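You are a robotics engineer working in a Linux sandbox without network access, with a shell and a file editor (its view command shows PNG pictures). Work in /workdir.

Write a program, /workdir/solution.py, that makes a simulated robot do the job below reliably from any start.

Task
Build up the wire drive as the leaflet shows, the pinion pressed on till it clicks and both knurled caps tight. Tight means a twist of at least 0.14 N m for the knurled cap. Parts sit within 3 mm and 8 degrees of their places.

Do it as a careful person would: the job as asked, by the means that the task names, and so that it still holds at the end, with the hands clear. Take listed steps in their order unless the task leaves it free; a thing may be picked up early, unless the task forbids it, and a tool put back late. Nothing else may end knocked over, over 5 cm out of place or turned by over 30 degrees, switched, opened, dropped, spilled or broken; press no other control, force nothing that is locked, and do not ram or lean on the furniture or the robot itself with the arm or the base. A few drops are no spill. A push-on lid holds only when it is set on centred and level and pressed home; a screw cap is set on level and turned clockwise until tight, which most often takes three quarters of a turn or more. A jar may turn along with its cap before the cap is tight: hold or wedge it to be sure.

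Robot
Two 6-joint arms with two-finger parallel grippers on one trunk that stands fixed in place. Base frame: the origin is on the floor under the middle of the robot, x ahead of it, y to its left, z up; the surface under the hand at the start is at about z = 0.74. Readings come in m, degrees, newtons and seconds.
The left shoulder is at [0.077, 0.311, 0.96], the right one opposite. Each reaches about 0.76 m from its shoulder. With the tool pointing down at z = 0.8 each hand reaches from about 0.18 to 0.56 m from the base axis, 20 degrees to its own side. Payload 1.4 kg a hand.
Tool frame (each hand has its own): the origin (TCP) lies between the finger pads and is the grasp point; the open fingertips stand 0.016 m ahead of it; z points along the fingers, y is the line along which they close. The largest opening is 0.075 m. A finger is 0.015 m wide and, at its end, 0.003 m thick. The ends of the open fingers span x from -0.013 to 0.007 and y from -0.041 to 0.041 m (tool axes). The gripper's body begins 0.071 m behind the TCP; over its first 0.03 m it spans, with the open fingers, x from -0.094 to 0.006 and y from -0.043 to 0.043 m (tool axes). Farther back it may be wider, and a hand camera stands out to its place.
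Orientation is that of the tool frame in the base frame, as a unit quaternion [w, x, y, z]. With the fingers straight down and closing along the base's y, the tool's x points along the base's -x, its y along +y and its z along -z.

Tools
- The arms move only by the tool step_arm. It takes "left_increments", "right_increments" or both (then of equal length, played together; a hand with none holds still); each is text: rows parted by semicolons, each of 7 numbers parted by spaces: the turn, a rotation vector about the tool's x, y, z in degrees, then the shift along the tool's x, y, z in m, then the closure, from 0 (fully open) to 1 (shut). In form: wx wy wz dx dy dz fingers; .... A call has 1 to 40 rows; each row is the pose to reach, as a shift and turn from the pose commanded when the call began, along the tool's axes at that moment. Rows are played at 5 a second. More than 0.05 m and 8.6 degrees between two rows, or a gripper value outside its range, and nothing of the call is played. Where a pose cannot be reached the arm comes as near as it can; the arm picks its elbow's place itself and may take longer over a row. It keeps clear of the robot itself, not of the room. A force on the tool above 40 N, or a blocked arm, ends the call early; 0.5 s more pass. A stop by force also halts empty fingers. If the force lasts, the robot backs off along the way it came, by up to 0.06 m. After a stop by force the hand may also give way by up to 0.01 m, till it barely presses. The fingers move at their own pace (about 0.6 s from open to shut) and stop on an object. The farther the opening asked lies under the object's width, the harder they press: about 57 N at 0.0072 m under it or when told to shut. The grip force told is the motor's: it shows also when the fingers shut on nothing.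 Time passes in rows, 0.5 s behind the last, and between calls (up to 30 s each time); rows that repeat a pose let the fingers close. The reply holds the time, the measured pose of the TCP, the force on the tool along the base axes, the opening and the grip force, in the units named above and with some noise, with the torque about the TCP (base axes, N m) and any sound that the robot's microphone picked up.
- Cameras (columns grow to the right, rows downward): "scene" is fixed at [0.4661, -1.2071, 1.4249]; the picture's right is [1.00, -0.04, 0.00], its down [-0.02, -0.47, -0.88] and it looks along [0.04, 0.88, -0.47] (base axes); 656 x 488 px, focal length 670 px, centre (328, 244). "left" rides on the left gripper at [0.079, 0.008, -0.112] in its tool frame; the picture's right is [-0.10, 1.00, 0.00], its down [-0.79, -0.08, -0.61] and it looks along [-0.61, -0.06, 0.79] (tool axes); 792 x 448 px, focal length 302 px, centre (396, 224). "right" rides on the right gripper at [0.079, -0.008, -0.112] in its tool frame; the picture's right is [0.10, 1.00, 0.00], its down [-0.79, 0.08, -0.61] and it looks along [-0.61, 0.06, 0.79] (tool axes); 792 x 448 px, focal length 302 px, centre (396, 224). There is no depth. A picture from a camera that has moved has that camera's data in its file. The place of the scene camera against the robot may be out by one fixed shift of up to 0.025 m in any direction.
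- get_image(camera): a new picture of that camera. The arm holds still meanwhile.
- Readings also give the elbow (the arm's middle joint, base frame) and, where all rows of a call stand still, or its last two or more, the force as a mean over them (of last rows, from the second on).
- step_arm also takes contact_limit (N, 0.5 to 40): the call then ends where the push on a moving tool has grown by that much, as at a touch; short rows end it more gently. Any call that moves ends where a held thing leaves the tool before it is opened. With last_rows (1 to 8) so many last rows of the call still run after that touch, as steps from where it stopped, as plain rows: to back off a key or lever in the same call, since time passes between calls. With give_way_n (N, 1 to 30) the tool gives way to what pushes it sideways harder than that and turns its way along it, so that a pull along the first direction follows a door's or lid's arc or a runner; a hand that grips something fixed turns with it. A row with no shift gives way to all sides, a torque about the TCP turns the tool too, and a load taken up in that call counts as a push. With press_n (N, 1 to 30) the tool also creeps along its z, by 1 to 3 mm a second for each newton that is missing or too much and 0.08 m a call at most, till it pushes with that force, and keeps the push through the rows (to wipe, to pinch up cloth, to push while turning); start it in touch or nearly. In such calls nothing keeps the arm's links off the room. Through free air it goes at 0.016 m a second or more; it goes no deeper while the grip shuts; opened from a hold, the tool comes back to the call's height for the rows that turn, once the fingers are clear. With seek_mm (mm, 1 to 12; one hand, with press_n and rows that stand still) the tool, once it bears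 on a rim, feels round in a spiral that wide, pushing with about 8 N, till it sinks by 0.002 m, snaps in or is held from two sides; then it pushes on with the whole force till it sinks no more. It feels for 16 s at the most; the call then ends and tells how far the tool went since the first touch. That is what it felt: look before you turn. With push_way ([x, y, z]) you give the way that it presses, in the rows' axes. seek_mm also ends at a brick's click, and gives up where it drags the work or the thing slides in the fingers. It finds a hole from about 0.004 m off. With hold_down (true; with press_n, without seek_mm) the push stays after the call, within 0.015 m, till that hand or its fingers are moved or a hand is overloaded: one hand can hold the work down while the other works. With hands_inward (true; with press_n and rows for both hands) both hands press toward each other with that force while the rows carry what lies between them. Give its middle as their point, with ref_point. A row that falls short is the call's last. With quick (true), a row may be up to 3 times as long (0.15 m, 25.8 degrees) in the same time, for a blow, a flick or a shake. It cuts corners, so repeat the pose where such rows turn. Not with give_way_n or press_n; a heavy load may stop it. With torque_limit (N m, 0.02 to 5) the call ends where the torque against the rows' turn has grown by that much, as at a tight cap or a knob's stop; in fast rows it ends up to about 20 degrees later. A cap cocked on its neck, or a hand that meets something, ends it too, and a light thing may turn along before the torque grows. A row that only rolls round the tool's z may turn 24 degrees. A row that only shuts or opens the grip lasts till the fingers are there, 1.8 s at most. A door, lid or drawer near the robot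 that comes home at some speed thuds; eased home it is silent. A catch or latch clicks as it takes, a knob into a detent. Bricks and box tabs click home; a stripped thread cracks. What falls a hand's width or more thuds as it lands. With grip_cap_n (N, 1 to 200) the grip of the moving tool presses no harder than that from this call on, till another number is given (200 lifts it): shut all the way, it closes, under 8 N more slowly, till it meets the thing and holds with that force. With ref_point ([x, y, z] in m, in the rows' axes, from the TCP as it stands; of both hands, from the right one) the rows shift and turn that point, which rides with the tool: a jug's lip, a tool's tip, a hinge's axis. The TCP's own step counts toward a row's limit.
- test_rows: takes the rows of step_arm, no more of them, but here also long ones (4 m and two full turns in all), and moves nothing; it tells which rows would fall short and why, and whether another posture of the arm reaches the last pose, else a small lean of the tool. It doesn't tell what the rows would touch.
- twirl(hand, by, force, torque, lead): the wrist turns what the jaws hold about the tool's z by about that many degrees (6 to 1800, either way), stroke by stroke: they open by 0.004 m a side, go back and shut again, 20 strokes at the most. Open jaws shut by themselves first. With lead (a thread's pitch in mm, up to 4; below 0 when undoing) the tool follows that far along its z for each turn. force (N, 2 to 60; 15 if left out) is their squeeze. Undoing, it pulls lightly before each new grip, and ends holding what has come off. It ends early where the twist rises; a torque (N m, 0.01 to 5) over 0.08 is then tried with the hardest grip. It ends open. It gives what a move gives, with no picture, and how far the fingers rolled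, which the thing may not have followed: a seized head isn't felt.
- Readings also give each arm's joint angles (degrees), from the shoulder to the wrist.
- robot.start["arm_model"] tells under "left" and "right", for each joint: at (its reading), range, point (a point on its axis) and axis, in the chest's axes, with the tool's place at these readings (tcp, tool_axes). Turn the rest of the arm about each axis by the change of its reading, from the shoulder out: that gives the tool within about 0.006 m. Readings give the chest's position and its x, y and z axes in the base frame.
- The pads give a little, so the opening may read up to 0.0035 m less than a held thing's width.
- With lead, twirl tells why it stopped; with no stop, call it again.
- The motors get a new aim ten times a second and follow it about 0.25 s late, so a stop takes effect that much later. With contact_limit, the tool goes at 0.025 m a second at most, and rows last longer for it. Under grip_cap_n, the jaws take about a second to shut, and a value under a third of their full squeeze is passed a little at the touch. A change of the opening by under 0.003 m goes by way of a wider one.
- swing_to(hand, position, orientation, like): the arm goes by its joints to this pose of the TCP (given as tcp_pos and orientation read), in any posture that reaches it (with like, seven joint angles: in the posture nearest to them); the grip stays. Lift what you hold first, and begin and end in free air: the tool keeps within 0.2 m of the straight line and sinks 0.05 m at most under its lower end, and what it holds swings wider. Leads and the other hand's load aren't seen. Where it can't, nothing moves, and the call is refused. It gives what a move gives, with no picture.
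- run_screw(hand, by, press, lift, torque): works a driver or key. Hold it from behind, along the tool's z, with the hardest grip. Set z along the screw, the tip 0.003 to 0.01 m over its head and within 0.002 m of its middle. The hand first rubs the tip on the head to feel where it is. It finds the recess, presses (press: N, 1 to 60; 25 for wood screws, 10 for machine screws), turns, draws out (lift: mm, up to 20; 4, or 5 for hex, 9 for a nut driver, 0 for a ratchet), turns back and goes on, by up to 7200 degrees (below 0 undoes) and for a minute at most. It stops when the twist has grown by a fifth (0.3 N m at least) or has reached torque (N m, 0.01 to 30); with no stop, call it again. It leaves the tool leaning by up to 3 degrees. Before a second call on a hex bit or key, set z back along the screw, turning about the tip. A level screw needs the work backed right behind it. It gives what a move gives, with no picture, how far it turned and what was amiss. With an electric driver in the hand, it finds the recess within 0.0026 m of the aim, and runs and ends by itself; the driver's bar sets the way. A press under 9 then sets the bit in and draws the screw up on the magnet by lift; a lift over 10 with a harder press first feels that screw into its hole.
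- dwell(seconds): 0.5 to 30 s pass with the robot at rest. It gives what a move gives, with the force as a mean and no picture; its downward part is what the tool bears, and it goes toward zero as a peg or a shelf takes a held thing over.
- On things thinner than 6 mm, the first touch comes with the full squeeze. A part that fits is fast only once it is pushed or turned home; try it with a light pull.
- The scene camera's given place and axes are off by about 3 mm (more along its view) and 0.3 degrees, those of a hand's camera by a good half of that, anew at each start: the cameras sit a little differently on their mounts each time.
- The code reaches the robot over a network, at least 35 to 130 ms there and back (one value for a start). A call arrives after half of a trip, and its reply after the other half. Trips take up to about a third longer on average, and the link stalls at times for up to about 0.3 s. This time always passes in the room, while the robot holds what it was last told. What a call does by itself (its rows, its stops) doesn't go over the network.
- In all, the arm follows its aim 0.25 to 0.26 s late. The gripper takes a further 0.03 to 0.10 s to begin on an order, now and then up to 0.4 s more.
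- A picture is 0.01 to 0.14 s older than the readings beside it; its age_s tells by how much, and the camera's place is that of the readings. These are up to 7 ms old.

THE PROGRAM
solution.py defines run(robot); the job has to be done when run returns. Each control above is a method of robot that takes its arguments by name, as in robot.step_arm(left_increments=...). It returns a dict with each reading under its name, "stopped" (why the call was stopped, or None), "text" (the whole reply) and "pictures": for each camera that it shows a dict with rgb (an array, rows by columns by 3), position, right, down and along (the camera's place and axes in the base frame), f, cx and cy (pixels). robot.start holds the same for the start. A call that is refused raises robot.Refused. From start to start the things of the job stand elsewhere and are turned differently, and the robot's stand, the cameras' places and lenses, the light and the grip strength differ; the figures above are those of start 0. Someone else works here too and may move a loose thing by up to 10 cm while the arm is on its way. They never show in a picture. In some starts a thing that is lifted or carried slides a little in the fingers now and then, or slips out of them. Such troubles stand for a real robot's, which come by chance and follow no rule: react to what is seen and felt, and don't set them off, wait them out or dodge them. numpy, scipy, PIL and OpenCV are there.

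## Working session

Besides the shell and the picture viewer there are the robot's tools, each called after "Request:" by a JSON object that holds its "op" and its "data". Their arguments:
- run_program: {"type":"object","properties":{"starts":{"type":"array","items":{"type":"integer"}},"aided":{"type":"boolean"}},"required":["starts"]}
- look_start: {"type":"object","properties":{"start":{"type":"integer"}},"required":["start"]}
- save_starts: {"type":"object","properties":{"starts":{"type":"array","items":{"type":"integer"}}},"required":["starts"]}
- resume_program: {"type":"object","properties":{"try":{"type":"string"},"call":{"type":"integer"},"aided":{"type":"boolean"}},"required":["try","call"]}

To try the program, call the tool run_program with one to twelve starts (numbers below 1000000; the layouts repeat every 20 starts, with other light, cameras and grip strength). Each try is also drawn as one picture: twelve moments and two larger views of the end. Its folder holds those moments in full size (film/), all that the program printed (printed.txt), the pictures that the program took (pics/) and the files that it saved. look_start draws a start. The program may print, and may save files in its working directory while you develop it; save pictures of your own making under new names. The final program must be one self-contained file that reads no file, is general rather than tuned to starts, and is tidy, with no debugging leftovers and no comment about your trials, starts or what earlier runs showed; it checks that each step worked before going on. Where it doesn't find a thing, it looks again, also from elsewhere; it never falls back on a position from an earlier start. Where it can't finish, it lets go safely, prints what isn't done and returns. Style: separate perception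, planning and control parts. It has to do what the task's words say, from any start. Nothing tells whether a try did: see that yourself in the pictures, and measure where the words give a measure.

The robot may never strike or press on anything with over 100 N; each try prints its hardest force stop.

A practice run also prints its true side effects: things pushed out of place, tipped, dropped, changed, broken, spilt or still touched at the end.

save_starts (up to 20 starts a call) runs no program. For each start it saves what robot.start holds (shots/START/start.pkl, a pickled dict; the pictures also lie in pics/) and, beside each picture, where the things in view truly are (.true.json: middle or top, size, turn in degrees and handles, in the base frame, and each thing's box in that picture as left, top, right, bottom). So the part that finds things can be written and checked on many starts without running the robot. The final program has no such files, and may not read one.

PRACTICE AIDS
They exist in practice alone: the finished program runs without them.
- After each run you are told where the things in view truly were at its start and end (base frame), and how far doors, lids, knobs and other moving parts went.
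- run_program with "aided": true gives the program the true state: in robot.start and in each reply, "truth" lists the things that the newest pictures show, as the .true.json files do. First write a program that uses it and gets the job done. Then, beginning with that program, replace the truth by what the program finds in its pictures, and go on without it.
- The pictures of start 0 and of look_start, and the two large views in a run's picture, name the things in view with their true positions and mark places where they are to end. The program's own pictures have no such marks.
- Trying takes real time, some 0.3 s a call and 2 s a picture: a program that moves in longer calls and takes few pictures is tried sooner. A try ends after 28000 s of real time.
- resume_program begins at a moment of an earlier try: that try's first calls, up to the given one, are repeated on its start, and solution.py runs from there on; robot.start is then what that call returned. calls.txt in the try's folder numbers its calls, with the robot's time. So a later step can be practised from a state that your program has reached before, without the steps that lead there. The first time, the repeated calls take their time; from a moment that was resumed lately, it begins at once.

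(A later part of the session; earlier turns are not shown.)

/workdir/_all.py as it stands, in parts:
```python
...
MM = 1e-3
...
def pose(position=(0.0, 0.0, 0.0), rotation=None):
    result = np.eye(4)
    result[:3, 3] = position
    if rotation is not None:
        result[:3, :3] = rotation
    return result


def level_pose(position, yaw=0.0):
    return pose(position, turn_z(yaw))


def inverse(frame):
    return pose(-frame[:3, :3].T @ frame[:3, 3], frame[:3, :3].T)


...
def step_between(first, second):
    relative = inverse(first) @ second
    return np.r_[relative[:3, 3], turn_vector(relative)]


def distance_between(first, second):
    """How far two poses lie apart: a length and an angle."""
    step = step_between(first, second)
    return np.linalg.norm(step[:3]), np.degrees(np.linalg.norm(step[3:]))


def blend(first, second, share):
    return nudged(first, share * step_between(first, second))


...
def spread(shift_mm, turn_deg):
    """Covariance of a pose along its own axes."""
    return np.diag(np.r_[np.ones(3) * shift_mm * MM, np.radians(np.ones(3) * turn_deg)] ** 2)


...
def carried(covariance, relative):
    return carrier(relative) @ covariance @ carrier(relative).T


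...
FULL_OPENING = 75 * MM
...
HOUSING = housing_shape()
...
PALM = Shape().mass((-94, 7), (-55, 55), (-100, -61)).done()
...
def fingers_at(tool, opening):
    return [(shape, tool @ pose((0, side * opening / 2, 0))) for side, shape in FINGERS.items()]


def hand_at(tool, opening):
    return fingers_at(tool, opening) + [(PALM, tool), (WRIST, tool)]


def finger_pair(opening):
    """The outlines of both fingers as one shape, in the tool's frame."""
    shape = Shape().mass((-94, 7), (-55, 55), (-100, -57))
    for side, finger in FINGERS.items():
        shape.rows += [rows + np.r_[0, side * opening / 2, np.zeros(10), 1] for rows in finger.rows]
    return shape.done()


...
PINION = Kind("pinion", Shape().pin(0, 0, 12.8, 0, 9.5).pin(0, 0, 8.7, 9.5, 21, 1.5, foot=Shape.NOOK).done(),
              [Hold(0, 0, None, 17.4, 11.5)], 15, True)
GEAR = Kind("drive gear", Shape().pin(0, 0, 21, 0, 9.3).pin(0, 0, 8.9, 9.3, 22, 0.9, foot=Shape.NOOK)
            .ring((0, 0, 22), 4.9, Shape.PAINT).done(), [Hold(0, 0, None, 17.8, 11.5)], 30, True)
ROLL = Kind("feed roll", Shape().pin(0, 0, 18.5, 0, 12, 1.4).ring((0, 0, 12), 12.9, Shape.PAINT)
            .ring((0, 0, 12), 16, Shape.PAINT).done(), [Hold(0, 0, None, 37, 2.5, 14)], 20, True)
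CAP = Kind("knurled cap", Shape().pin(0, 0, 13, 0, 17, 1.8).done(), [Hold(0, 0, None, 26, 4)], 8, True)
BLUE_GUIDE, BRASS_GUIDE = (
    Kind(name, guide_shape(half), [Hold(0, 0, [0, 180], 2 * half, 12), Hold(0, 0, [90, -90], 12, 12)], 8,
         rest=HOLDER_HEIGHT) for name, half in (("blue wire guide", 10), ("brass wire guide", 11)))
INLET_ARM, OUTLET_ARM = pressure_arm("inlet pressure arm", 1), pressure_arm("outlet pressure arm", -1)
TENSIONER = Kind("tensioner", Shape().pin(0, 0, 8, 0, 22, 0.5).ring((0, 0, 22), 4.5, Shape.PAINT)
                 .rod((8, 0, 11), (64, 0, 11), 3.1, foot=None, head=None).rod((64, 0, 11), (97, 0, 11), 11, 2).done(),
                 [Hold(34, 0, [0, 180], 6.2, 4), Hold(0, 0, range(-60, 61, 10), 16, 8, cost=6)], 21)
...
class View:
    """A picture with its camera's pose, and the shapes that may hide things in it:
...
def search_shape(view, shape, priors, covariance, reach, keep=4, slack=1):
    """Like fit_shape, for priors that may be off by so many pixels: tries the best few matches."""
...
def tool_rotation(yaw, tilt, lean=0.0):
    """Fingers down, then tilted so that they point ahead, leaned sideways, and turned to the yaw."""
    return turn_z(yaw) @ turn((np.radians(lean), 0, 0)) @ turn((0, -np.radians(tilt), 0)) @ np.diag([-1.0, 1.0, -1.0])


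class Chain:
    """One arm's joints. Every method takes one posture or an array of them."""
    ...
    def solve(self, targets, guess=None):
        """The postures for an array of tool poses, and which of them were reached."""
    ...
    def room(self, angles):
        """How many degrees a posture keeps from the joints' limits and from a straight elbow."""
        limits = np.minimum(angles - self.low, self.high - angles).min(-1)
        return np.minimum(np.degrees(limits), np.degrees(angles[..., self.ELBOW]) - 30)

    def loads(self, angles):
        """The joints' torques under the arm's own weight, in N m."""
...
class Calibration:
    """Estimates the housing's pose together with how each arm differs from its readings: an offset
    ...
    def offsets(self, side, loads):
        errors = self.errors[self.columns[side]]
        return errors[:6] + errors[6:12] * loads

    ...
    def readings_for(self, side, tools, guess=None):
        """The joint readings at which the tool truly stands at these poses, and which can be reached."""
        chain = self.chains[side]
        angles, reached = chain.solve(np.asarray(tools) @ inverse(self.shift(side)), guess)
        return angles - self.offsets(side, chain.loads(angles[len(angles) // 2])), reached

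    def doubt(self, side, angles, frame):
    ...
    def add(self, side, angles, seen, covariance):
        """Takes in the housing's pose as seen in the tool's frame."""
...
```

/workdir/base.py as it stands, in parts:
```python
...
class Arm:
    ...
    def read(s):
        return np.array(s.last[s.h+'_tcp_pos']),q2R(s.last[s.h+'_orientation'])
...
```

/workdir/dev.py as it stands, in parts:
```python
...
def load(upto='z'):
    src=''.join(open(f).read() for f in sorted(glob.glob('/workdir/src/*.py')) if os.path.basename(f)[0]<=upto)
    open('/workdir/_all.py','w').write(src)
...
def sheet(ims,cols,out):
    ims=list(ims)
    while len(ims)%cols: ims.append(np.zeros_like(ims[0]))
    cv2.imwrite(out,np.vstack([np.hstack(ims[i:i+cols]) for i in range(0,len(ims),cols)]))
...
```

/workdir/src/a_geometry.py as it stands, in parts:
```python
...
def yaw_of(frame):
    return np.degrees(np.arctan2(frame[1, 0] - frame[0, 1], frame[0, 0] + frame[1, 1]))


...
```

```bash
cd /workdir; python - <<'E'
s=open('src/f_chain.py').read()
s=s.replace('''        return angles - self.offsets(side, chain.loads(angles[len(angles) // 2])), reached
''','''        last = angles[-1] - self.offsets(side, chain.loads(angles[-1]))
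        return angles - self.offsets(side, chain.loads(last)), reached
''')
open('src/f_chain.py','w').write(s)
E
cat > src/h_hand.py <<'E'
# ----------------------------------------------------------------------------
# Control: one arm with its gripper and camera. Its poses are calibrated ones.
# ----------------------------------------------------------------------------

class Trouble(Exception):
    """A step did not go as planned."""


def camera_pose(picture):
    axes = np.transpose([picture["right"], picture["down"], picture["along"]])
    return pose(picture["position"], Rotation.from_matrix(axes).as_matrix())


class Hand:
    ROW_TURN, MOST_ROWS = 7.5, 40

    def __init__(self, robot, side, calibration):
        self.robot, self.side, self.calibration = robot, side, calibration
        self.chain = calibration.chains[side]
        self.sign = 1 if side == "left" else -1
        self.opening = FULL_OPENING
        self.note(robot.start)
        picture = robot.start["pictures"][side]
        self.stated_mount = self.mount = inverse(self.reading) @ camera_pose(picture)
        self.find_fingers(picture)

    def note(self, reply):
        w, x, y, z = reply[self.side + "_orientation"]
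        self.angles = np.radians(reply[self.side + "_joint angles"])[Chain.USED]
        self.note_pose(pose(reply[self.side + "_tcp_pos"], Rotation.from_quat([x, y, z, w]).as_matrix()))
        self.gap, self.force = reply[self.side + "_finger_gap"], np.array(reply[self.side + "_force"])
        self.torque = np.array(reply[self.side + "_wrist_torque"])
        self.stopped, self.text = reply["stopped"], reply["text"]

    def note_pose(self, reading):
        self.reading = reading
        self.angles = self.chain.solve([reading], self.angles)[0][0]

    @property
    def tool(self):
        return self.calibration.tool(self.side, self.angles)[0]

    def find_fingers(self, picture):
        """Corrects the camera's place on the gripper by where the fingers show in its picture."""
        doubt = carried(spread(1.5, 0.05), inverse(self.stated_mount))
        fit = search_shape(View(picture, self.stated_mount), finger_pair(self.gap), [np.eye(4)], doubt, 10, 3, 2)
        if fit.score > 0.7:
            self.mount = inverse(fit.frame) @ self.stated_mount
        return fit.score > 0.7

    def look(self):
        picture = self.robot.get_image(camera=self.side)["pictures"][self.side]
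        self.note_pose(camera_pose(picture) @ inverse(self.stated_mount))
        return self.view_of(picture)

    def view_of(self, picture):
        tool = self.tool
        screens = [(shape, frame, 1.2 * MM) for shape, frame in fingers_at(tool, self.gap) + [(PALM, tool)]]
        return View(picture, tool @ self.mount, screens)

    def play(self, readings, **options):
        """Sends the arm through these poses of its readings, one a row. The rows are steps
        from where the arm is, so whatever it lags behind its command is made up for."""
        origin, closure = self.reading, np.clip(1 - self.opening / FULL_OPENING, 0, 1)
        for first in range(0, len(readings), self.MOST_ROWS):
            batch = readings[first:first + self.MOST_ROWS]
            steps = [step_between(origin, reading) for reading in batch]
            rows = ";".join(" ".join(f"{v:.5f}" for v in (*np.degrees(s[3:]), *s[:3], closure)) for s in steps)
            self.note(self.robot.step_arm(**{self.side + "_increments": rows}, **options))
            origin = batch[-1]
            if self.stopped:
                break
        return not self.stopped

    def follow(self, postures, pace=35 * MM, rest=0, **options):
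        """Moves along straight lines in joint space, `pace` a row at most, easing in and out."""
        corners = np.vstack([self.angles, postures])
        fine = np.vstack([np.linspace(a, b, 20, endpoint=False) for a, b in zip(corners, corners[1:])] + [corners[-1]])
        tools = self.chain.tool(fine)
        moves = np.array([distance_between(a, b) for a, b in zip(tools, tools[1:])])
        progress = np.r_[0, np.cumsum(np.maximum(moves[:, 0] / pace, moves[:, 1] / self.ROW_TURN))]
        count = max(1, int(np.ceil(progress[-1])))
        lengths = np.ones(count) if count < 3 else np.r_[0.4, np.ones(count - 1), 0.45, 0.15]
        marks = np.cumsum(lengths) / lengths.sum() * progress[-1]
        rows = self.chain.tool(np.transpose([np.interp(marks, progress, joint) for joint in fine.T]))
        return self.play(list(rows) + [rows[-1]] * rest, **options)

    def line(self, *targets, pace=10 * MM, turn_pace=6.0, rest=0, **options):
        """Moves the tool along straight lines through the targets."""
        tools = [self.tool]
        for target in targets:
            start = tools[-1]
            length, angle = distance_between(start, target)
            count = max(1, int(np.ceil(max(length / pace, angle / turn_pace))))
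            tools += [blend(start, target, (k + 1) / count) for k in range(count)]
        postures, reached = self.calibration.readings_for(self.side, tools[1:], self.angles)
        if not reached.all():
            raise Trouble("a pose is out of reach")
        rows = list(self.chain.tool(postures))
        return self.play(rows + [rows[-1]] * rest, **options)

    def settle(self, target, tolerance=0.8 * MM, tries=3):
        for _ in range(tries):
            length, angle = distance_between(self.tool, target)
            if length < tolerance and angle < 0.8:
                break
            self.line(target)

    def set_opening(self, opening, **options):
        self.opening = opening
        self.play([self.reading], **options)


E
cat > exp_survey.py <<'E'
import sys
sys.path.insert(0,'/workdir')
from _all import *
import pickle,time
def log(*a):
    with open('log.txt','a') as f: print(*a,file=f)
np.set_printoptions(precision=2,suppress=True,linewidth=200)
VIEWS=[((0.36,0.10,0.99),-15,5),((0.38,0.32,0.99),0,8),((0.50,0.30,0.98),-10,18),((0.54,0.19,0.95),-65,22),((0.46,0.06,0.91),-35,28)]
def run(robot):
    C=Calibration({s:Chain(robot.start,s) for s in('left','right')})
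    H={s:Hand(robot,s,C) for s in('right','left')};out=[]
    for h in H.values():
        for k,(p,yaw,tilt) in enumerate(VIEWS):
            T=pose((p[0],p[1]*h.sign-0.05,p[2]),tool_rotation(yaw*h.sign,tilt))
            q,ok=C.readings_for(h.side,[T]);h.follow(q,rest=1)
            log(h.side,k,ok,h.chain.room(q),h.stopped,step_between(T,h.tool)*np.r_[[1e3]*3,[57.3]*3])
            pic=robot.get_image(camera=h.side);picture=pic['pictures'][h.side]
            h.note_pose(camera_pose(picture)@inverse(h.stated_mount));v=h.view_of(picture);t=time.time();tool=h.tool
            if C.housing is None:
                pri=[level_pose((x,y,0.81),a) for x in(0.44,0.52,0.6) for y in(-0.14,-0.05,0.04) for a in(-14,0,14)]
                f=search_shape(v,HOUSING,pri,spread((40,40,10),(3,3,10)),45,6,3)
            else:
                cov=C.doubt(h.side,h.angles,C.housing);f=search_shape(v,HOUSING,[C.housing],4*cov,30,3,2)
            log('  fit',round(f.score,2),round(f.count),f.frame[:3,3]*1e3,round(time.time()-t,1))
            if f.score>0.66 and f.count>60: C.add(h.side,h.angles,inverse(tool)@f.frame,f.covariance)
            out.append(dict(side=h.side,angles=h.angles,mount=h.mount,gap=h.gap,picture=picture,truth=pic.get('truth')))
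        q,ok=C.readings_for(h.side,[pose((0.3,0.38*h.sign,1.0),tool_rotation(0,0))]);h.follow(q)
    pickle.dump((C,out),open('survey.pkl','wb'))
E
python -c "import dev"; cp exp_survey.py solution.py
```

```text
(no output)
```

Request:
{"op": "run_program", "data": {"starts": [0], "aided": true}}

```text
start 0: the program ran to its end; ended at 40 s after 22 calls; force stops 0; side effects: none; picture: runs/008_start0/film.png
truly, at the start (base frame, m): brass wire guide middle [0.49, -0.235, 0.766], turned -90.0 degrees; blue wire guide middle [0.49, -0.295, 0.766], turned -90.0 degrees; drive gear middle [0.429, 0.21, 0.751], turned -58.0 degrees; feed roll middle [0.441, 0.043, 0.746], turned -86.0 degrees; inlet pressure arm middle [0.632, -0.236, 0.756], turned -100.0 degrees; tensioner middle [0.452, -0.426, 0.751], turned 146.0 degrees; drive gear middle [0.525, 0.18, 0.751], turned -112.0 degrees; feed roll middle [0.592, 0.178, 0.746], turned -76.0 degrees; outlet pressure arm middle [0.625, -0.413, 0.756], turned -111.0 degrees; tensioner middle [0.556, -0.295, 0.751], turned 156.0 degrees; motor pinion middle [0.438, 0.101, 0.75], turned -95.0 degrees; knurled cap middle [0.47, 0.285, 0.748], turned -114.0 degrees; knurled cap middle [0.658, 0.375, 0.748], turned -64.0 degrees
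truly, at the end (base frame, m): brass wire guide middle [0.49, -0.235, 0.766], turned -90.0 degrees; blue wire guide middle [0.49, -0.295, 0.766], turned -90.0 degrees; drive gear middle [0.429, 0.21, 0.751], turned -58.0 degrees; feed roll middle [0.441, 0.043, 0.746], turned -86.0 degrees; inlet pressure arm middle [0.632, -0.236, 0.756], turned -100.0 degrees; tensioner middle [0.452, -0.426, 0.751], turned 146.0 degrees; drive gear middle [0.525, 0.18, 0.751], turned -112.0 degrees; feed roll middle [0.592, 0.178, 0.746], turned -76.0 degrees; outlet pressure arm middle [0.625, -0.413, 0.756], turned -111.0 degrees; tensioner middle [0.556, -0.295, 0.751], turned 156.0 degrees; motor pinion middle [0.438, 0.101, 0.75], turned -95.0 degrees; knurled cap middle [0.47, 0.285, 0.748], turned -114.0 degrees; knurled cap middle [0.658, 0.375, 0.748], turned -64.0 degrees
```

```bash
cd /workdir; cat runs/008_start0/log.txt; cat > sv.py <<'E'
from dev import *
C,out=pickle.load(open(sys.argv[1]+'/survey.pkl','rb'))
sheet([cv2.resize(o['picture']['rgb'][::-1,::-1,::-1],(528,299),interpolation=cv2.INTER_AREA) for o in out],3,'v/a.png')
E
python sv.py runs/008_start0
```

```text
right 0 [ True] [11.25] None [ 0.28  0.75 -0.11 -0.13  0.05 -0.3 ]
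  fit 0.75 266 [524.08 -50.95 808.6 ] 3.7
right 1 [ True] [15.87] None [ 1.62 -0.8   0.37  0.23  0.2   0.14]
  fit 0.73 369 [519.04 -52.41 798.78] 0.5
right 2 [ True] [21.15] None [-0.34  0.59 -2.06  0.25 -0.18  0.13]
  fit 0.77 451 [507.36 -42.5  807.56] 0.5
right 3 [ True] [12.54] None [-0.02 -0.09  0.5   0.1  -0.03  0.07]
  fit 0.83 266 [508.52 -41.4  809.17] 0.4
right 4 [ True] [53.9] None [ 2.16  0.94  0.99 -0.88  0.42 -0.57]
  fit 0.76 499 [507.9  -41.31 808.64] 0.4
left 0 [ True] [4.39] None [-0.73 -0.35 -1.51  0.28  0.2   0.18]
  fit 0.82 243 [521.14 -58.3  809.87] 0.8
left 1 [ True] [16.43] None [ 1.92  0.82  0.63 -0.03  0.01 -0.51]
  fit 0.77 369 [508.94 -54.27 797.71] 0.8
left 2 [ True] [22.43] None [ 0.23 -0.29 -1.73 -0.19 -0.19  0.19]
  fit 0.78 427 [511.86 -55.43 806.13] 0.4
left 3 [ True] [5.86] None [ 0.08  0.05  0.74  0.18 -0.14 -0.21]
  fit 0.83 247 [515.6  -58.84 808.74] 0.5
left 4 [ True] [47.43] None [ 2.37 -0.84  0.9   0.6   0.31  0.44]
  fit 0.81 461 [517.68 -59.98 812.51] 0.6
```

View /workdir/v/a.png

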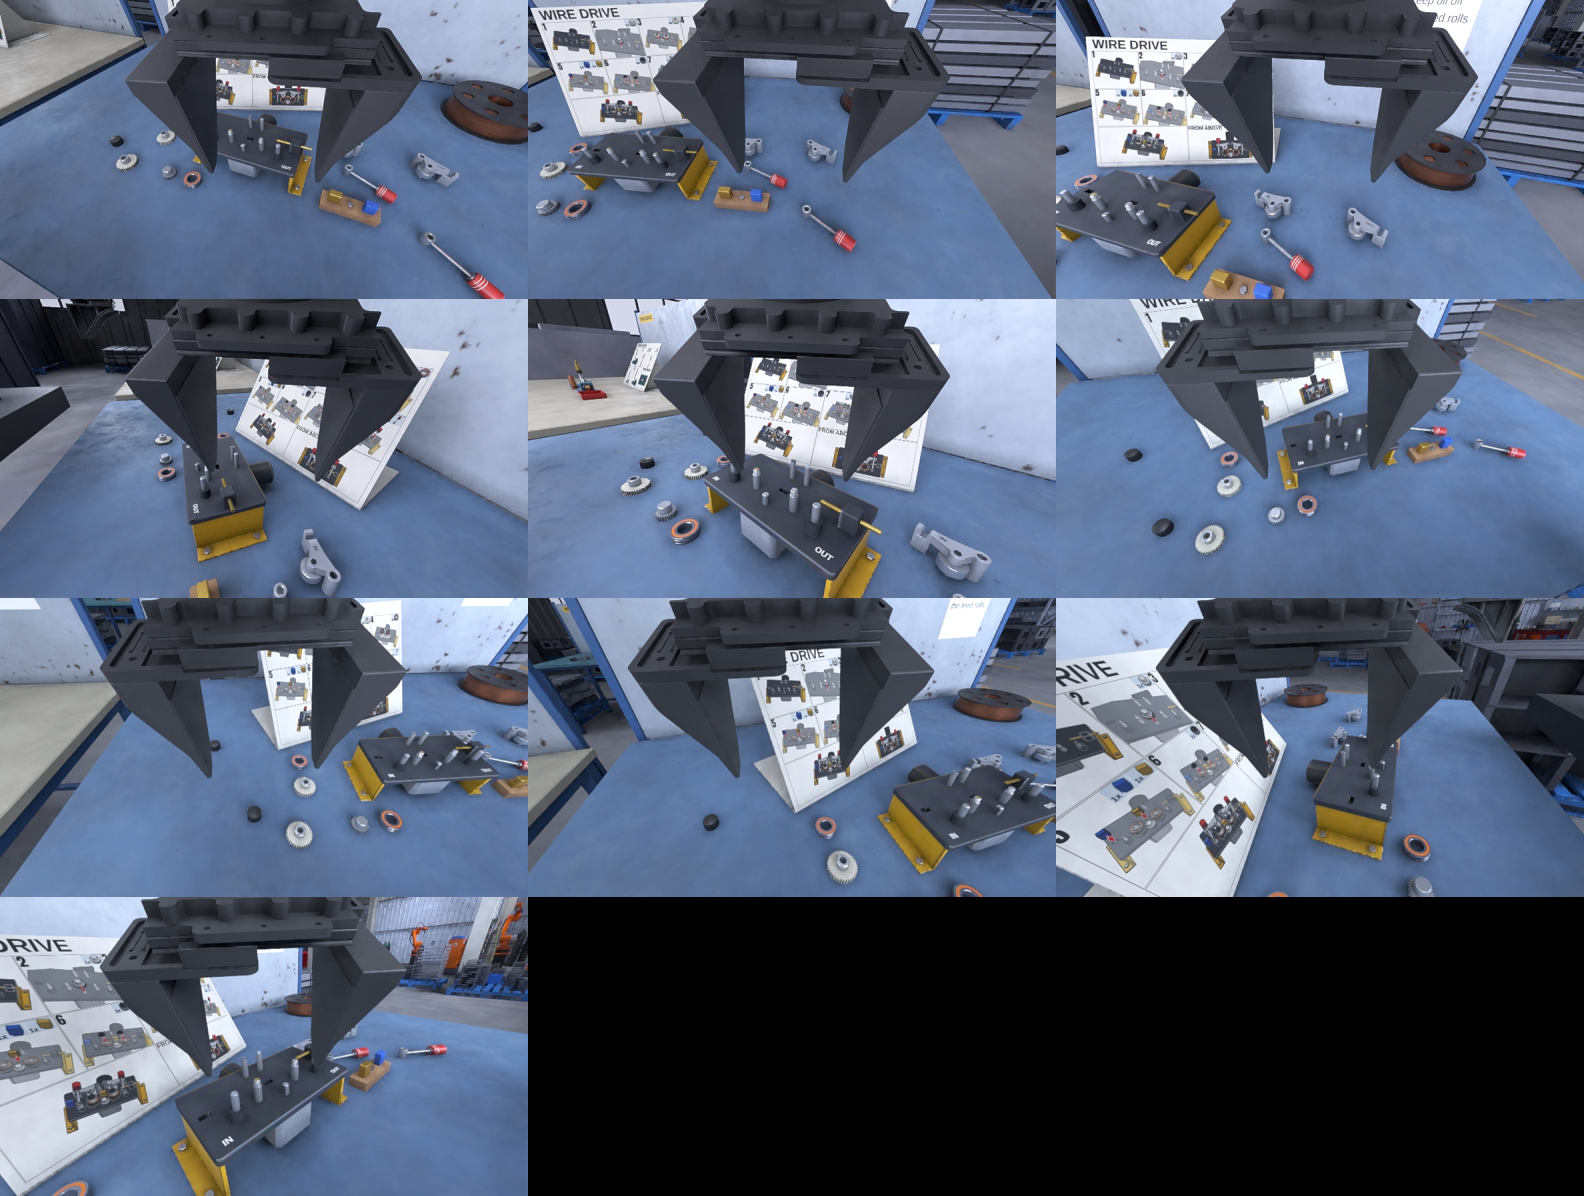

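Request:
{"op": "run_program", "data": {"starts": [2,4,5,6,7,9,10,13,15,18,19], "aided": true}}

```text
start 2: the program ran to its end; ended at 39 s after 22 calls; force stops 0; side effects: none; picture: runs/009_start2/film.png
truly, at the start (base frame, m): brass wire guide middle [0.49, -0.235, 0.766], turned -90.0 degrees; blue wire guide middle [0.49, -0.295, 0.766], turned -90.0 degrees; drive gear middle [0.466, 0.221, 0.751], turned -60.0 degrees; feed roll middle [0.55, 0.125, 0.746], turned -77.0 degrees; tensioner middle [0.495, -0.456, 0.751], turned 170.0 degrees; drive gear middle [0.475, 0.298, 0.751], turned -99.0 degrees; feed roll middle [0.61, 0.213, 0.746], turned -89.0 degrees; outlet pressure arm middle [0.705, -0.311, 0.756], turned -93.0 degrees; tensioner middle [0.602, -0.427, 0.751], turned 158.0 degrees; motor pinion middle [0.443, 0.12, 0.75], turned -124.0 degrees; knurled cap middle [0.536, 0.297, 0.748], turned -95.0 degrees; knurled cap middle [0.513, 0.357, 0.748], turned -72.0 degrees
truly, at the end (base frame, m): brass wire guide middle [0.49, -0.235, 0.766], turned -90.0 degrees; blue wire guide middle [0.49, -0.295, 0.766], turned -90.0 degrees; drive gear middle [0.466, 0.221, 0.751], turned -60.0 degrees; feed roll middle [0.55, 0.125, 0.746], turned -77.0 degrees; inlet pressure arm middle [0.559, -0.268, 0.756], turned -109.0 degrees; tensioner middle [0.495, -0.456, 0.751], turned 170.0 degrees; drive gear middle [0.475, 0.298, 0.751], turned -99.0 degrees; feed roll middle [0.61, 0.213, 0.746], turned -89.0 degrees; outlet pressure arm middle [0.705, -0.311, 0.756], turned -93.0 degrees; tensioner middle [0.602, -0.427, 0.751], turned 158.0 degrees; motor pinion middle [0.443, 0.12, 0.75], turned -124.0 degrees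; knurled cap middle [0.536, 0.297, 0.748], turned -95.0 degrees; knurled cap middle [0.513, 0.357, 0.748], turned -72.0 degrees

start 4: the program ran to its end; ended at 41 s after 22 calls; force stops 0; side effects: none; picture: runs/009_start4/film.png
truly, at the start (base frame, m): brass wire guide middle [0.49, -0.235, 0.766], turned -90.0 degrees; blue wire guide middle [0.49, -0.295, 0.766], turned -90.0 degrees; drive gear middle [0.494, 0.217, 0.751], turned -115.0 degrees; feed roll middle [0.563, 0.148, 0.746], turned -97.0 degrees; inlet pressure arm middle [0.627, -0.138, 0.756], turned -92.0 degrees; tensioner middle [0.458, -0.414, 0.751], turned -177.0 degrees; drive gear middle [0.439, 0.284, 0.751], turned -82.0 degrees; feed roll middle [0.666, 0.159, 0.746], turned -78.0 degrees; outlet pressure arm middle [0.576, -0.292, 0.756], turned -74.0 degrees; tensioner middle [0.612, -0.421, 0.751], turned -179.0 degrees; motor pinion middle [0.417, 0.144, 0.75], turned -121.0 degrees; knurled cap middle [0.5, 0.28, 0.748], turned -105.0 degrees; knurled cap middle [0.572, 0.287, 0.748], turned -112.0 degrees
truly, at the end (base frame, m): brass wire guide middle [0.49, -0.235, 0.766], turned -90.0 degrees; blue wire guide middle [0.49, -0.295, 0.766], turned -90.0 degrees; drive gear middle [0.494, 0.217, 0.751], turned -115.0 degrees; feed roll middle [0.563, 0.148, 0.746], turned -97.0 degrees; inlet pressure arm middle [0.627, -0.138, 0.756], turned -92.0 degrees; tensioner middle [0.458, -0.414, 0.751], turned -177.0 degrees; drive gear middle [0.439, 0.284, 0.751], turned -82.0 degrees; feed roll middle [0.666, 0.159, 0.746], turned -78.0 degrees; outlet pressure arm middle [0.576, -0.292, 0.756], turned -74.0 degrees; tensioner middle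 [0.612, -0.421, 0.751], turned -179.0 degrees; motor pinion middle [0.417, 0.144, 0.75], turned -121.0 degrees; knurled cap middle [0.5, 0.28, 0.748], turned -105.0 degrees; knurled cap middle [0.572, 0.287, 0.748], turned -112.0 degrees

start 5: the program ran to its end; ended at 41 s after 22 calls; force stops 0; side effects: none; picture: runs/009_start5/film.png
truly, at the start (base frame, m): brass wire guide middle [0.49, -0.235, 0.766], turned -90.0 degrees; blue wire guide middle [0.49, -0.295, 0.766], turned -90.0 degrees; drive gear middle [0.38, 0.168, 0.751], turned -104.0 degrees; feed roll middle [0.457, 0.003, 0.746], turned -59.0 degrees; inlet pressure arm middle [0.571, -0.249, 0.756], turned -83.0 degrees; tensioner middle [0.439, -0.38, 0.751], turned 175.0 degrees; drive gear middle [0.507, 0.289, 0.751], turned -106.0 degrees; feed roll middle [0.642, 0.228, 0.746], turned -54.0 degrees; outlet pressure arm middle [0.602, -0.399, 0.756], turned -86.0 degrees; tensioner middle [0.512, -0.408, 0.751], turned 161.0 degrees; motor pinion middle [0.611, 0.026, 0.75], turned -116.0 degrees; knurled cap middle [0.535, 0.201, 0.748], turned -65.0 degrees; knurled cap middle [0.707, 0.298, 0.748], turned -121.0 degrees
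truly, at the end (base frame, m): brass wire guide middle [0.49, -0.235, 0.766], turned -90.0 degrees; blue wire guide middle [0.49, -0.295, 0.766], turned -90.0 degrees; drive gear middle [0.38, 0.168, 0.751], turned -104.0 degrees; feed roll middle [0.457, 0.003, 0.746], turned -59.0 degrees; inlet pressure arm middle [0.571, -0.249, 0.756], turned -83.0 degrees; tensioner middle [0.439, -0.38, 0.751], turned 175.0 degrees; drive gear middle [0.507, 0.289, 0.751], turned -106.0 degrees; feed roll middle [0.642, 0.228, 0.746], turned -54.0 degrees; outlet pressure arm middle [0.602, -0.399, 0.756], turned -86.0 degrees; tensioner middle [0.512, -0.408, 0.751], turned 161.0 degrees; knurled cap middle [0.535, 0.201, 0.748], turned -65.0 degrees; knurled cap middle [0.707, 0.298, 0.748], turned -121.0 degrees

start 6: the program ran to its end; ended at 40 s after 22 calls; force stops 0; side effects: none; picture: runs/009_start6/film.png
truly, at the start (base frame, m): brass wire guide middle [0.49, -0.235, 0.766], turned -90.0 degrees; blue wire guide middle [0.49, -0.295, 0.766], turned -90.0 degrees; drive gear middle [0.415, 0.218, 0.751], turned -70.0 degrees; feed roll middle [0.436, 0.075, 0.746], turned -88.0 degrees; inlet pressure arm middle [0.701, -0.213, 0.756], turned -90.0 degrees; tensioner middle [0.466, -0.391, 0.751], turned -171.0 degrees; drive gear middle [0.448, 0.291, 0.751], turned -74.0 degrees; feed roll middle [0.651, 0.186, 0.746], turned -76.0 degrees; outlet pressure arm middle [0.579, -0.265, 0.756], turned -65.0 degrees; tensioner middle [0.573, -0.41, 0.751], turned 165.0 degrees; motor pinion middle [0.468, 0.142, 0.75], turned -129.0 degrees; knurled cap middle [0.582, 0.213, 0.748], turned -128.0 degrees; knurled cap middle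 [0.568, 0.312, 0.748], turned -103.0 degrees
truly, at the end (base frame, m): brass wire guide middle [0.49, -0.235, 0.766], turned -90.0 degrees; blue wire guide middle [0.49, -0.295, 0.766], turned -90.0 degrees; drive gear middle [0.415, 0.218, 0.751], turned -70.0 degrees; feed roll middle [0.436, 0.075, 0.746], turned -88.0 degrees; inlet pressure arm middle [0.701, -0.213, 0.756], turned -90.0 degrees; tensioner middle [0.466, -0.391, 0.751], turned -171.0 degrees; drive gear middle [0.448, 0.291, 0.751], turned -74.0 degrees; feed roll middle [0.651, 0.186, 0.746], turned -76.0 degrees; outlet pressure arm middle [0.579, -0.265, 0.756], turned -65.0 degrees; tensioner middle [0.573, -0.41, 0.751], turned 165.0 degrees; motor pinion middle [0.468, 0.142, 0.75], turned -129.0 degrees; knurled cap middle [0.582, 0.213, 0.748], turned -128.0 degrees; knurled cap middle [0.568, 0.312, 0.748], turned -103.0 degrees

start 7: the program ran to its end; ended at 40 s after 22 calls; force stops 0; side effects: none; picture: runs/009_start7/film.png
truly, at the start (base frame, m): brass wire guide middle [0.49, -0.235, 0.766], turned -90.0 degrees; blue wire guide middle [0.49, -0.295, 0.766], turned -90.0 degrees; drive gear middle [0.361, 0.182, 0.751], turned -54.0 degrees; feed roll middle [0.555, 0.138, 0.746], turned -96.0 degrees; inlet pressure arm middle [0.599, -0.241, 0.756], turned -96.0 degrees; tensioner middle [0.377, -0.359, 0.751], turned -161.0 degrees; drive gear middle [0.444, 0.253, 0.751], turned -64.0 degrees; feed roll middle [0.582, 0.217, 0.746], turned -78.0 degrees; outlet pressure arm middle [0.711, -0.331, 0.756], turned -88.0 degrees; tensioner middle [0.507, -0.406, 0.751], turned 149.0 degrees; motor pinion middle [0.405, 0.116,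 0.75], turned -98.0 degrees; knurled cap middle [0.685, 0.265, 0.748], turned -92.0 degrees; knurled cap middle [0.659, 0.337, 0.748], turned -121.0 degrees
truly, at the end (base frame, m): brass wire guide middle [0.49, -0.235, 0.766], turned -90.0 degrees; blue wire guide middle [0.49, -0.295, 0.766], turned -90.0 degrees; drive gear middle [0.361, 0.182, 0.751], turned -54.0 degrees; feed roll middle [0.555, 0.138, 0.746], turned -96.0 degrees; inlet pressure arm middle [0.599, -0.241, 0.756], turned -96.0 degrees; tensioner middle [0.377, -0.359, 0.751], turned -161.0 degrees; drive gear middle [0.444, 0.253, 0.751], turned -64.0 degrees; feed roll middle [0.582, 0.217, 0.746], turned -78.0 degrees; outlet pressure arm middle [0.711, -0.331, 0.756], turned -88.0 degrees; tensioner middle [0.507, -0.406, 0.751], turned 149.0 degrees; motor pinion middle [0.405, 0.116, 0.75], turned -98.0 degrees; knurled cap middle [0.685, 0.265, 0.748], turned -92.0 degrees; knurled cap middle [0.659, 0.337, 0.748], turned -121.0 degrees

start 9: the program ran to its end; ended at 38 s after 22 calls; force stops 0; side effects: none; picture: runs/009_start9/film.png
truly, at the start (base frame, m): brass wire guide middle [0.49, -0.235, 0.766], turned -90.0 degrees; blue wire guide middle [0.49, -0.295, 0.766], turned -90.0 degrees; drive gear middle [0.412, 0.132, 0.751], turned -96.0 degrees; feed roll middle [0.554, 0.117, 0.746], turned -80.0 degrees; inlet pressure arm middle [0.62, -0.231, 0.756], turned -78.0 degrees; tensioner middle [0.399, -0.31, 0.751], turned 155.0 degrees; drive gear middle [0.395, 0.239, 0.751], turned -124.0 degrees; feed roll middle [0.585, 0.185, 0.746], turned -93.0 degrees; outlet pressure arm middle [0.621, -0.387, 0.756], turned -81.0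 degrees; tensioner middle [0.496, -0.405, 0.751], turned -163.0 degrees; motor pinion middle [0.491, 0.146, 0.75], turned -53.0 degrees; knurled cap middle [0.643, 0.313, 0.748], turned -56.0 degrees; knurled cap middle [0.537, 0.354, 0.748], turned -75.0 degrees
truly, at the end (base frame, m): brass wire guide middle [0.49, -0.235, 0.766], turned -90.0 degrees; blue wire guide middle [0.49, -0.295, 0.766], turned -90.0 degrees; drive gear middle [0.412, 0.132, 0.751], turned -96.0 degrees; feed roll middle [0.554, 0.117, 0.746], turned -80.0 degrees; inlet pressure arm middle [0.62, -0.231, 0.756], turned -78.0 degrees; tensioner middle [0.399, -0.31, 0.751], turned 155.0 degrees; drive gear middle [0.395, 0.239, 0.751], turned -124.0 degrees; feed roll middle [0.585, 0.185, 0.746], turned -93.0 degrees; outlet pressure arm middle [0.621, -0.387, 0.756], turned -81.0 degrees; tensioner middle [0.496, -0.405, 0.751], turned -163.0 degrees; motor pinion middle [0.491, 0.146, 0.75], turned -53.0 degrees; knurled cap middle [0.643, 0.313, 0.748], turned -56.0 degrees; knurled cap middle [0.537, 0.354, 0.748], turned -75.0 degrees

start 10: the program ran to its end; ended at 39 s after 22 calls; force stops 0; side effects: none; picture: runs/009_start10/film.png
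truly, at the start (base frame, m): brass wire guide middle [0.49, -0.235, 0.766], turned -90.0 degrees; blue wire guide middle [0.49, -0.295, 0.766], turned -90.0 degrees; drive gear middle [0.434, 0.092, 0.751], turned -93.0 degrees; feed roll middle [0.618, 0.082, 0.746], turned -66.0 degrees; inlet pressure arm middle [0.695, -0.234, 0.756], turned -116.0 degrees; tensioner middle [0.412, -0.398, 0.751], turned 151.0 degrees; drive gear middle [0.434, 0.323, 0.751], turned -76.0 degrees; feed roll middle [0.64, 0.202, 0.746], turned -93.0 degrees; outlet pressure arm middle [0.669, -0.4, 0.756], turned -76.0 degrees; tensioner middle [0.503, -0.388, 0.751], turned -171.0 degrees; motor pinion middle [0.574, 0.18, 0.75], turned -102.0 degrees; knurled cap middle [0.507, 0.278, 0.748], turned -117.0 degrees; knurled cap middle [0.495, 0.374, 0.748], turned -73.0 degrees
truly, at the end (base frame, m): brass wire guide middle [0.49, -0.235, 0.766], turned -90.0 degrees; blue wire guide middle [0.49, -0.295, 0.766], turned -90.0 degrees; drive gear middle [0.434, 0.092, 0.751], turned -93.0 degrees; feed roll middle [0.618, 0.082, 0.746], turned -66.0 degrees; inlet pressure arm middle [0.695, -0.234, 0.756], turned -116.0 degrees; tensioner middle [0.412, -0.398, 0.751], turned 151.0 degrees; drive gear middle [0.434, 0.323, 0.751], turned -76.0 degrees; feed roll middle [0.64, 0.202, 0.746], turned -93.0 degrees; outlet pressure arm middle [0.669, -0.4, 0.756], turned -76.0 degrees; tensioner middle [0.503, -0.388, 0.751], turned -171.0 degrees; motor pinion middle [0.574, 0.18, 0.75], turned -102.0 degrees; knurled cap middle [0.507, 0.278, 0.748], turned -117.0 degrees; knurled cap middle [0.495, 0.374, 0.748], turned -73.0 degrees

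start 13: the program ran to its end; ended at 39 s after 22 calls; force stops 0; side effects: none; picture: runs/009_start13/film.png
truly, at the start (base frame, m): brass wire guide middle [0.49, -0.235, 0.766], turned -90.0 degrees; blue wire guide middle [0.49, -0.295, 0.766], turned -90.0 degrees; drive gear middle [0.415, 0.197, 0.751], turned -76.0 degrees; feed roll middle [0.624, 0.129, 0.746], turned -97.0 degrees; inlet pressure arm middle [0.595, -0.269, 0.756], turned -72.0 degrees; tensioner middle [0.364, -0.292, 0.751], turned 168.0 degrees; drive gear middle [0.391, 0.265, 0.751], turned -102.0 degrees; feed roll middle [0.625, 0.191, 0.746], turned -85.0 degrees; outlet pressure arm middle [0.736, -0.371, 0.756], turned -120.0 degrees; tensioner middle [0.513, -0.445, 0.751], turned -147.0 degrees; motor pinion middle [0.442, 0.081, 0.75], turned -114.0 degrees; knurled cap middle [0.495, 0.206, 0.748], turned -55.0 degrees; knurled cap middle [0.577, 0.31, 0.748], turned -87.0 degrees
truly, at the end (base frame, m): brass wire guide middle [0.49, -0.235, 0.766], turned -90.0 degrees; blue wire guide middle [0.49, -0.295, 0.766], turned -90.0 degrees; drive gear middle [0.415, 0.197, 0.751], turned -76.0 degrees; feed roll middle [0.624, 0.129, 0.746], turned -97.0 degrees; inlet pressure arm middle [0.595, -0.269, 0.756], turned -72.0 degrees; tensioner middle [0.364, -0.292, 0.751], turned 168.0 degrees; drive gear middle [0.391, 0.265, 0.751], turned -102.0 degrees; feed roll middle [0.625, 0.191, 0.746], turned -85.0 degrees; outlet pressure arm middle [0.736, -0.371, 0.756], turned -120.0 degrees; tensioner middle [0.513, -0.445, 0.751], turned -147.0 degrees; motor pinion middle [0.442, 0.081, 0.75], turned -114.0 degrees; knurled cap middle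 [0.495, 0.206, 0.748], turned -55.0 degrees; knurled cap middle [0.577, 0.31, 0.748], turned -87.0 degrees

start 15: the program ran to its end; ended at 40 s after 22 calls; force stops 0; side effects: none; picture: runs/009_start15/film.png
truly, at the start (base frame, m): brass wire guide middle [0.49, -0.235, 0.766], turned -90.0 degrees; blue wire guide middle [0.49, -0.295, 0.766], turned -90.0 degrees; drive gear middle [0.548, 0.178, 0.751], turned -80.0 degrees; feed roll middle [0.441, 0.089, 0.746], turned -109.0 degrees; inlet pressure arm middle [0.645, -0.157, 0.756], turned -95.0 degrees; tensioner middle [0.413, -0.371, 0.751], turned 151.0 degrees; drive gear middle [0.41, 0.238, 0.751], turned -64.0 degrees; feed roll middle [0.646, 0.226, 0.746], turned -122.0 degrees; outlet pressure arm middle [0.612, -0.273, 0.756], turned -104.0 degrees; tensioner middle [0.527, -0.417, 0.751], turned 175.0 degrees; motor pinion middle [0.455, 0.144, 0.75], turned -100.0 degrees; knurled cap middle [0.554, 0.246, 0.748], turned -82.0 degrees; knurled cap middle [0.501, 0.282, 0.748], turned -125.0 degrees
truly, at the end (base frame, m): brass wire guide middle [0.49, -0.235, 0.766], turned -90.0 degrees; blue wire guide middle [0.49, -0.295, 0.766], turned -90.0 degrees; drive gear middle [0.548, 0.178, 0.751], turned -80.0 degrees; feed roll middle [0.441, 0.089, 0.746], turned -109.0 degrees; inlet pressure arm middle [0.645, -0.157, 0.756], turned -95.0 degrees; tensioner middle [0.413, -0.371, 0.751], turned 151.0 degrees; drive gear middle [0.41, 0.238, 0.751], turned -64.0 degrees; feed roll middle [0.646, 0.226, 0.746], turned -122.0 degrees; outlet pressure arm middle [0.612, -0.273, 0.756], turned -104.0 degrees; tensioner middle [0.527, -0.417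, 0.751], turned 175.0 degrees; motor pinion middle [0.455, 0.144, 0.75], turned -100.0 degrees; knurled cap middle [0.554, 0.246, 0.748], turned -82.0 degrees; knurled cap middle [0.501, 0.282, 0.748], turned -125.0 degrees

start 18: the program ran to its end; ended at 40 s after 22 calls; force stops 0; side effects: none; picture: runs/009_start18/film.png
truly, at the start (base frame, m): brass wire guide middle [0.49, -0.235, 0.766], turned -90.0 degrees; blue wire guide middle [0.49, -0.295, 0.766], turned -90.0 degrees; drive gear middle [0.42, 0.103, 0.751], turned -104.0 degrees; feed roll middle [0.596, 0.153, 0.746], turned -119.0 degrees; inlet pressure arm middle [0.597, -0.263, 0.756], turned -79.0 degrees; tensioner middle [0.427, -0.289, 0.751], turned -166.0 degrees; drive gear middle [0.516, 0.197, 0.751], turned -54.0 degrees; feed roll middle [0.663, 0.199, 0.746], turned -99.0 degrees; outlet pressure arm middle [0.724, -0.369, 0.756], turned -103.0 degrees; tensioner middle [0.535, -0.443, 0.751], turned -168.0 degrees; motor pinion middle [0.401, 0.016, 0.75], turned -88.0 degrees; knurled cap middle [0.598, 0.215, 0.748], turned -104.0 degrees; knurled cap middle [0.466, 0.284, 0.748], turned -116.0 degrees
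truly, at the end (base frame, m): brass wire guide middle [0.49, -0.235, 0.766], turned -90.0 degrees; blue wire guide middle [0.49, -0.295, 0.766], turned -90.0 degrees; drive gear middle [0.42, 0.103, 0.751], turned -104.0 degrees; feed roll middle [0.596, 0.153, 0.746], turned -119.0 degrees; inlet pressure arm middle [0.597, -0.263, 0.756], turned -79.0 degrees; tensioner middle [0.427, -0.289, 0.751], turned -166.0 degrees; drive gear middle [0.516, 0.197, 0.751], turned -54.0 degrees; feed roll middle [0.663, 0.199, 0.746], turned -99.0 degrees; outlet pressure arm middle [0.724, -0.369, 0.756], turned -103.0 degrees; tensioner middle [0.535, -0.443, 0.751], turned -168.0 degrees; motor pinion middle [0.401, 0.016, 0.75], turned -88.0 degrees; knurled cap middle [0.598, 0.215, 0.748], turned -104.0 degrees; knurled cap middle [0.466, 0.284, 0.748], turned -116.0 degrees

start 19: the program ran to its end; ended at 39 s after 22 calls; force stops 0; side effects: none; picture: runs/009_start19/film.png
truly, at the start (base frame, m): brass wire guide middle [0.49, -0.235, 0.766], turned -90.0 degrees; blue wire guide middle [0.49, -0.295, 0.766], turned -90.0 degrees; drive gear middle [0.459, 0.13, 0.751], turned -69.0 degrees; feed roll middle [0.461, 0.02, 0.746], turned -119.0 degrees; inlet pressure arm middle [0.61, -0.256, 0.756], turned -77.0 degrees; tensioner middle [0.419, -0.341, 0.751], turned -179.0 degrees; drive gear middle [0.366, 0.184, 0.751], turned -121.0 degrees; feed roll middle [0.615, 0.192, 0.746], turned -88.0 degrees; outlet pressure arm middle [0.679, -0.388, 0.756], turned -82.0 degrees; tensioner middle [0.498, -0.385, 0.751], turned 179.0 degrees; motor pinion middle [0.615, 0.018, 0.75], turned -85.0 degrees; knurled cap middle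 [0.448, 0.198, 0.748], turned -80.0 degrees; knurled cap middle [0.547, 0.388, 0.748], turned -73.0 degrees
truly, at the end (base frame, m): brass wire guide middle [0.49, -0.235, 0.766], turned -90.0 degrees; blue wire guide middle [0.49, -0.295, 0.766], turned -90.0 degrees; drive gear middle [0.459, 0.13, 0.751], turned -69.0 degrees; feed roll middle [0.461, 0.02, 0.746], turned -119.0 degrees; inlet pressure arm middle [0.61, -0.256, 0.756], turned -77.0 degrees; tensioner middle [0.419, -0.341, 0.751], turned -179.0 degrees; drive gear middle [0.366, 0.184, 0.751], turned -121.0 degrees; feed roll middle [0.615, 0.192, 0.746], turned -88.0 degrees; outlet pressure arm middle [0.679, -0.388, 0.756], turned -82.0 degrees; tensioner middle [0.498, -0.385, 0.751], turned 179.0 degrees; knurled cap middle [0.448, 0.198, 0.748], turned -80.0 degrees; knurled cap middle [0.547, 0.388, 0.748], turned -73.0 degrees
```

```bash
cd /workdir; for d in runs/009_*; do echo $d $(grep fit $d/log.txt | awk '{printf "%s ",$2}'); done
cat > sdata.py <<'E'
from dev import *
import json
np.set_printoptions(precision=2,suppress=True,linewidth=200)
KINDS=dict(pinion=PINION,gear=GEAR,roll=ROLL,cap=CAP,blue=BLUE_GUIDE,brass=BRASS_GUIDE,inlet=INLET_ARM,outlet=OUTLET_ARM,tensioner=TENSIONER)
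HTRUE=pose((0.5155,-0.054,0.8108))
def true_frame(t):
    k=[v for n,v in KINDS.items() if n in t['name']][0]
    yaw=0 if k.is_round else t['yaw']+90
    off={INLET_ARM:(0.0122,-0.0292,0),OUTLET_ARM:(0.0122,0.0292,0),TENSIONER:(-0.0445,0,0)}.get(k,(0,0,0))
    return k,level_pose((*t['centre'][:2],0.74+k.rest),yaw)@pose(off)
def survey(d):
    C,out=pickle.load(open(d+'/survey.pkl','rb'));views=[];seen={}
    for o in out:
        T=C.tool(o['side'],o['angles'])[0]
        v=View(o['picture'],T@o['mount'],[(s,f,1.2*MM) for s,f in hand_at(T,o['gap'])[:3]]);v.side=o['side'];v.angles=o['angles'];views.append(v)
        for t in o['truth']:seen[t['name'],tuple(t['centre'])]=t
    return C,views,[(k,C.housing@inverse(HTRUE)@f) for k,f in map(true_frame,seen.values())]
DIRS=sorted(glob.glob('runs/00[89]_start*'))
E
cat > t2.py <<'E'
from sdata import *
E=[];ims=[]
for d in DIRS:
    C,views,things=survey(d);print(d,C.housing[:3,3]*1e3,round(yaw_of(C.housing),2),end=' ');E=[]
    for v in views:
        for k,f in things:
            if k in(GEAR,CAP,ROLL) and v.side=='left' and np.linalg.norm(v.camera[:3,3]-f[:3,3])<0.4:
                ft=search_shape(v,k.shape,[f],spread((4,4,0.5),0.3),8,2,1)
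                if ft.score>0.7 and ft.count>25:E.append(step_between(f,ft.frame)[:3]*1e3)
    print(np.mean(E,0),np.std(E,0))
    for i in (1,6):
        im=views[i].rgb[::-1,::-1,::-1];ims.append(im[150:400,150:700])
sheet([cv2.resize(i,None,fx=.72,fy=.72,interpolation=cv2.INTER_AREA) for i in ims],4,'v/a.png')
E
python t2.py
```

```text
runs/009_start10 0.76 0.72 0.76 0.75 0.75 0.8 0.76 0.78 0.82 0.82
runs/009_start13 0.73 0.74 0.78 0.76 0.76 0.78 0.79 0.79 0.84 0.84
runs/009_start15 0.81 0.82 0.82 0.8 0.82 0.83 0.82 0.83 0.82 0.28
runs/009_start18 0.78 0.76 0.79 0.8 0.8 0.73 0.73 0.74 0.78 0.77
runs/009_start19 0.73 0.73 0.75 0.78 0.79 0.65 0.74 0.76 0.82 0.82
runs/009_start2 0.77 0.76 0.75 0.75 0.79 0.76 0.75 0.76 0.82 0.82
runs/009_start4 0.76 0.75 0.75 0.77 0.79 0.77 0.75 0.77 0.82 0.85
runs/009_start5 0.75 0.75 0.78 0.75 0.79 0.8 0.78 0.8 0.86 0.83
runs/009_start6 0.8 0.8 0.82 0.78 0.81 0.85 0.79 0.8 0.83 0.88
runs/009_start7 0.77 0.79 0.82 0.81 0.83 0.81 0.81 0.8 0.83 0.84
runs/009_start9 0.79 0.81 0.8 0.76 0.8 0.84 0.81 0.81 0.86 0.86Traceback (most recent call last):
  File "/workdir/t2.py", line 4, in <module>
    C,views,things=survey(d);print(d,C.housing[:3,3]*1e3,round(yaw_of(C.housing),2),end=' ');E=[]
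                   ~~~~~~^^^
  File "/workdir/sdata.py", line 17, in survey
    return C,views,[(k,C.housing@inverse(HTRUE)@f) for k,f in map(true_frame,seen.values())]
                                                              ~~~^^^^^^^^^^^^^^^^^^^^^^^^^^
  File "/workdir/sdata.py", line 7, in true_frame
    k=[v for n,v in KINDS.items() if n in t['name']][0]
      ~~~~~~~~~~~~~~~~~~~~~~~~~~~~~~~~~~~~~~~~~~~~~~^^^
IndexError: list index out of range
```

```bash
cd /workdir; python - <<'E'
from sdata import *
for d in DIRS:
    C,out=pickle.load(open(d+'/survey.pkl','rb'))
    print({(t['name'],*t['centre'],t['yaw']) for o in out for t in o['truth'] if not any(n in t['name'] for n in KINDS)})
E
sed -i "s/for t in o\['truth'\]:seen\[t\['name'\],tuple(t\['centre'\])\]=t/seen.update({(t['name'],tuple(t['centre'])):t for t in o['truth'] if any(n in t['name'] for n in KINDS)})/" sdata.py; python t2.py; tail -2 runs/009_start15/log.txt
```

```text
{('leaflet', 0.797, 0.052, 0.873, -71.0)}
{('leaflet', 0.861, 0.079, 0.873, -108.0)}
{('leaflet', 0.814, 0.013, 0.873, -73.0)}
{('leaflet', 0.861, -0.019, 0.873, -109.0)}
{('leaflet', 0.808, -0.064, 0.873, -80.0)}
{('leaflet', 0.764, 0.02, 0.873, -87.0)}
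{('leaflet', 0.817, -0.014, 0.873, -104.0)}
{('leaflet', 0.806, -0.128, 0.873, -89.0)}
{('leaflet', 0.81, -0.143, 0.873, -109.0)}
{('leaflet', 0.854, -0.182, 0.873, -84.0)}
{('leaflet', 0.749, 0.019, 0.873, -92.0)}
{('leaflet', 0.83, 0.013, 0.873, -71.0)}
runs/008_start0 [513.67 -56.47 804.19] -0.45 [-5.39 -4.52  0.07] [1.75 0.96 0.11]
runs/009_start10 [512.43 -46.41 807.92] 0.88 [-3.97 -3.64  0.05] [1.07 1.91 0.1 ]
runs/009_start13 [514.11 -53.88 805.17] -0.21 [-3.85 -4.03  0.04] [0.54 0.   0.07]
runs/009_start15 [525.06 -72.04 807.3 ] -2.95 [-5.11 -3.9   0.03] [0.37 0.98 0.04]
runs/009_start18 [517.36 -68.38 805.42] -2.05 nan nan
runs/009_start19 [515.89 -59.66 802.88] -1.48 [-3.53 -4.72  0.03] [1.38 1.12 0.06]
runs/009_start2 [534.35 -53.4  805.09] -0.37 [-2.91 -2.86  0.06] [1.65 1.27 0.08]
runs/009_start4 [530.14 -32.02 803.97] 2.15 [-4.52 -3.66 -0.01] [0.51 0.95 0.05]
runs/009_start5 [519.39 -41.82 804.69] 0.89 [-5.34 -4.79  0.09] [0.42 0.81 0.09]
runs/009_start6 [513.45 -53.63 805.69] -0.46 [-4.01 -3.05  0.02] [0.69 1.05 0.04]
runs/009_start7 [521.69 -49.65 803.93] 0.28 [-4.51 -3.81  0.02] [0.02 0.68 0.05]
runs/009_start9 [526.52 -44.82 803.75] 0.74 [-1.2  -3.09  0.13] [0. 0. 0.]
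left 4 [ True] [42.98] None [ 1.51 -0.22  1.09  0.7  -0.2   0.67]
  fit 0.28 403 [547.36 -72.02 821.69] 0.4
numpy/_core/fromnumeric.py:3860: RuntimeWarning: Mean of empty slice.
  return _methods._mean(a, axis=axis, dtype=dtype,
numpy/_core/_methods.py:144: RuntimeWarning: invalid value encountered in scalar divide
  ret = ret.dtype.type(ret / rcount)
numpy/_core/_methods.py:222: RuntimeWarning: Degrees of freedom <= 0 for slice
  ret = _var(a, axis=axis, dtype=dtype, out=out, ddof=ddof,
numpy/_core/_methods.py:180: RuntimeWarning: invalid value encountered in divide
  arrmean = um.true_divide(arrmean, div, out=arrmean,
numpy/_core/_methods.py:214: RuntimeWarning: invalid value encountered in scalar divide
  ret = ret.dtype.type(ret / rcount)
```

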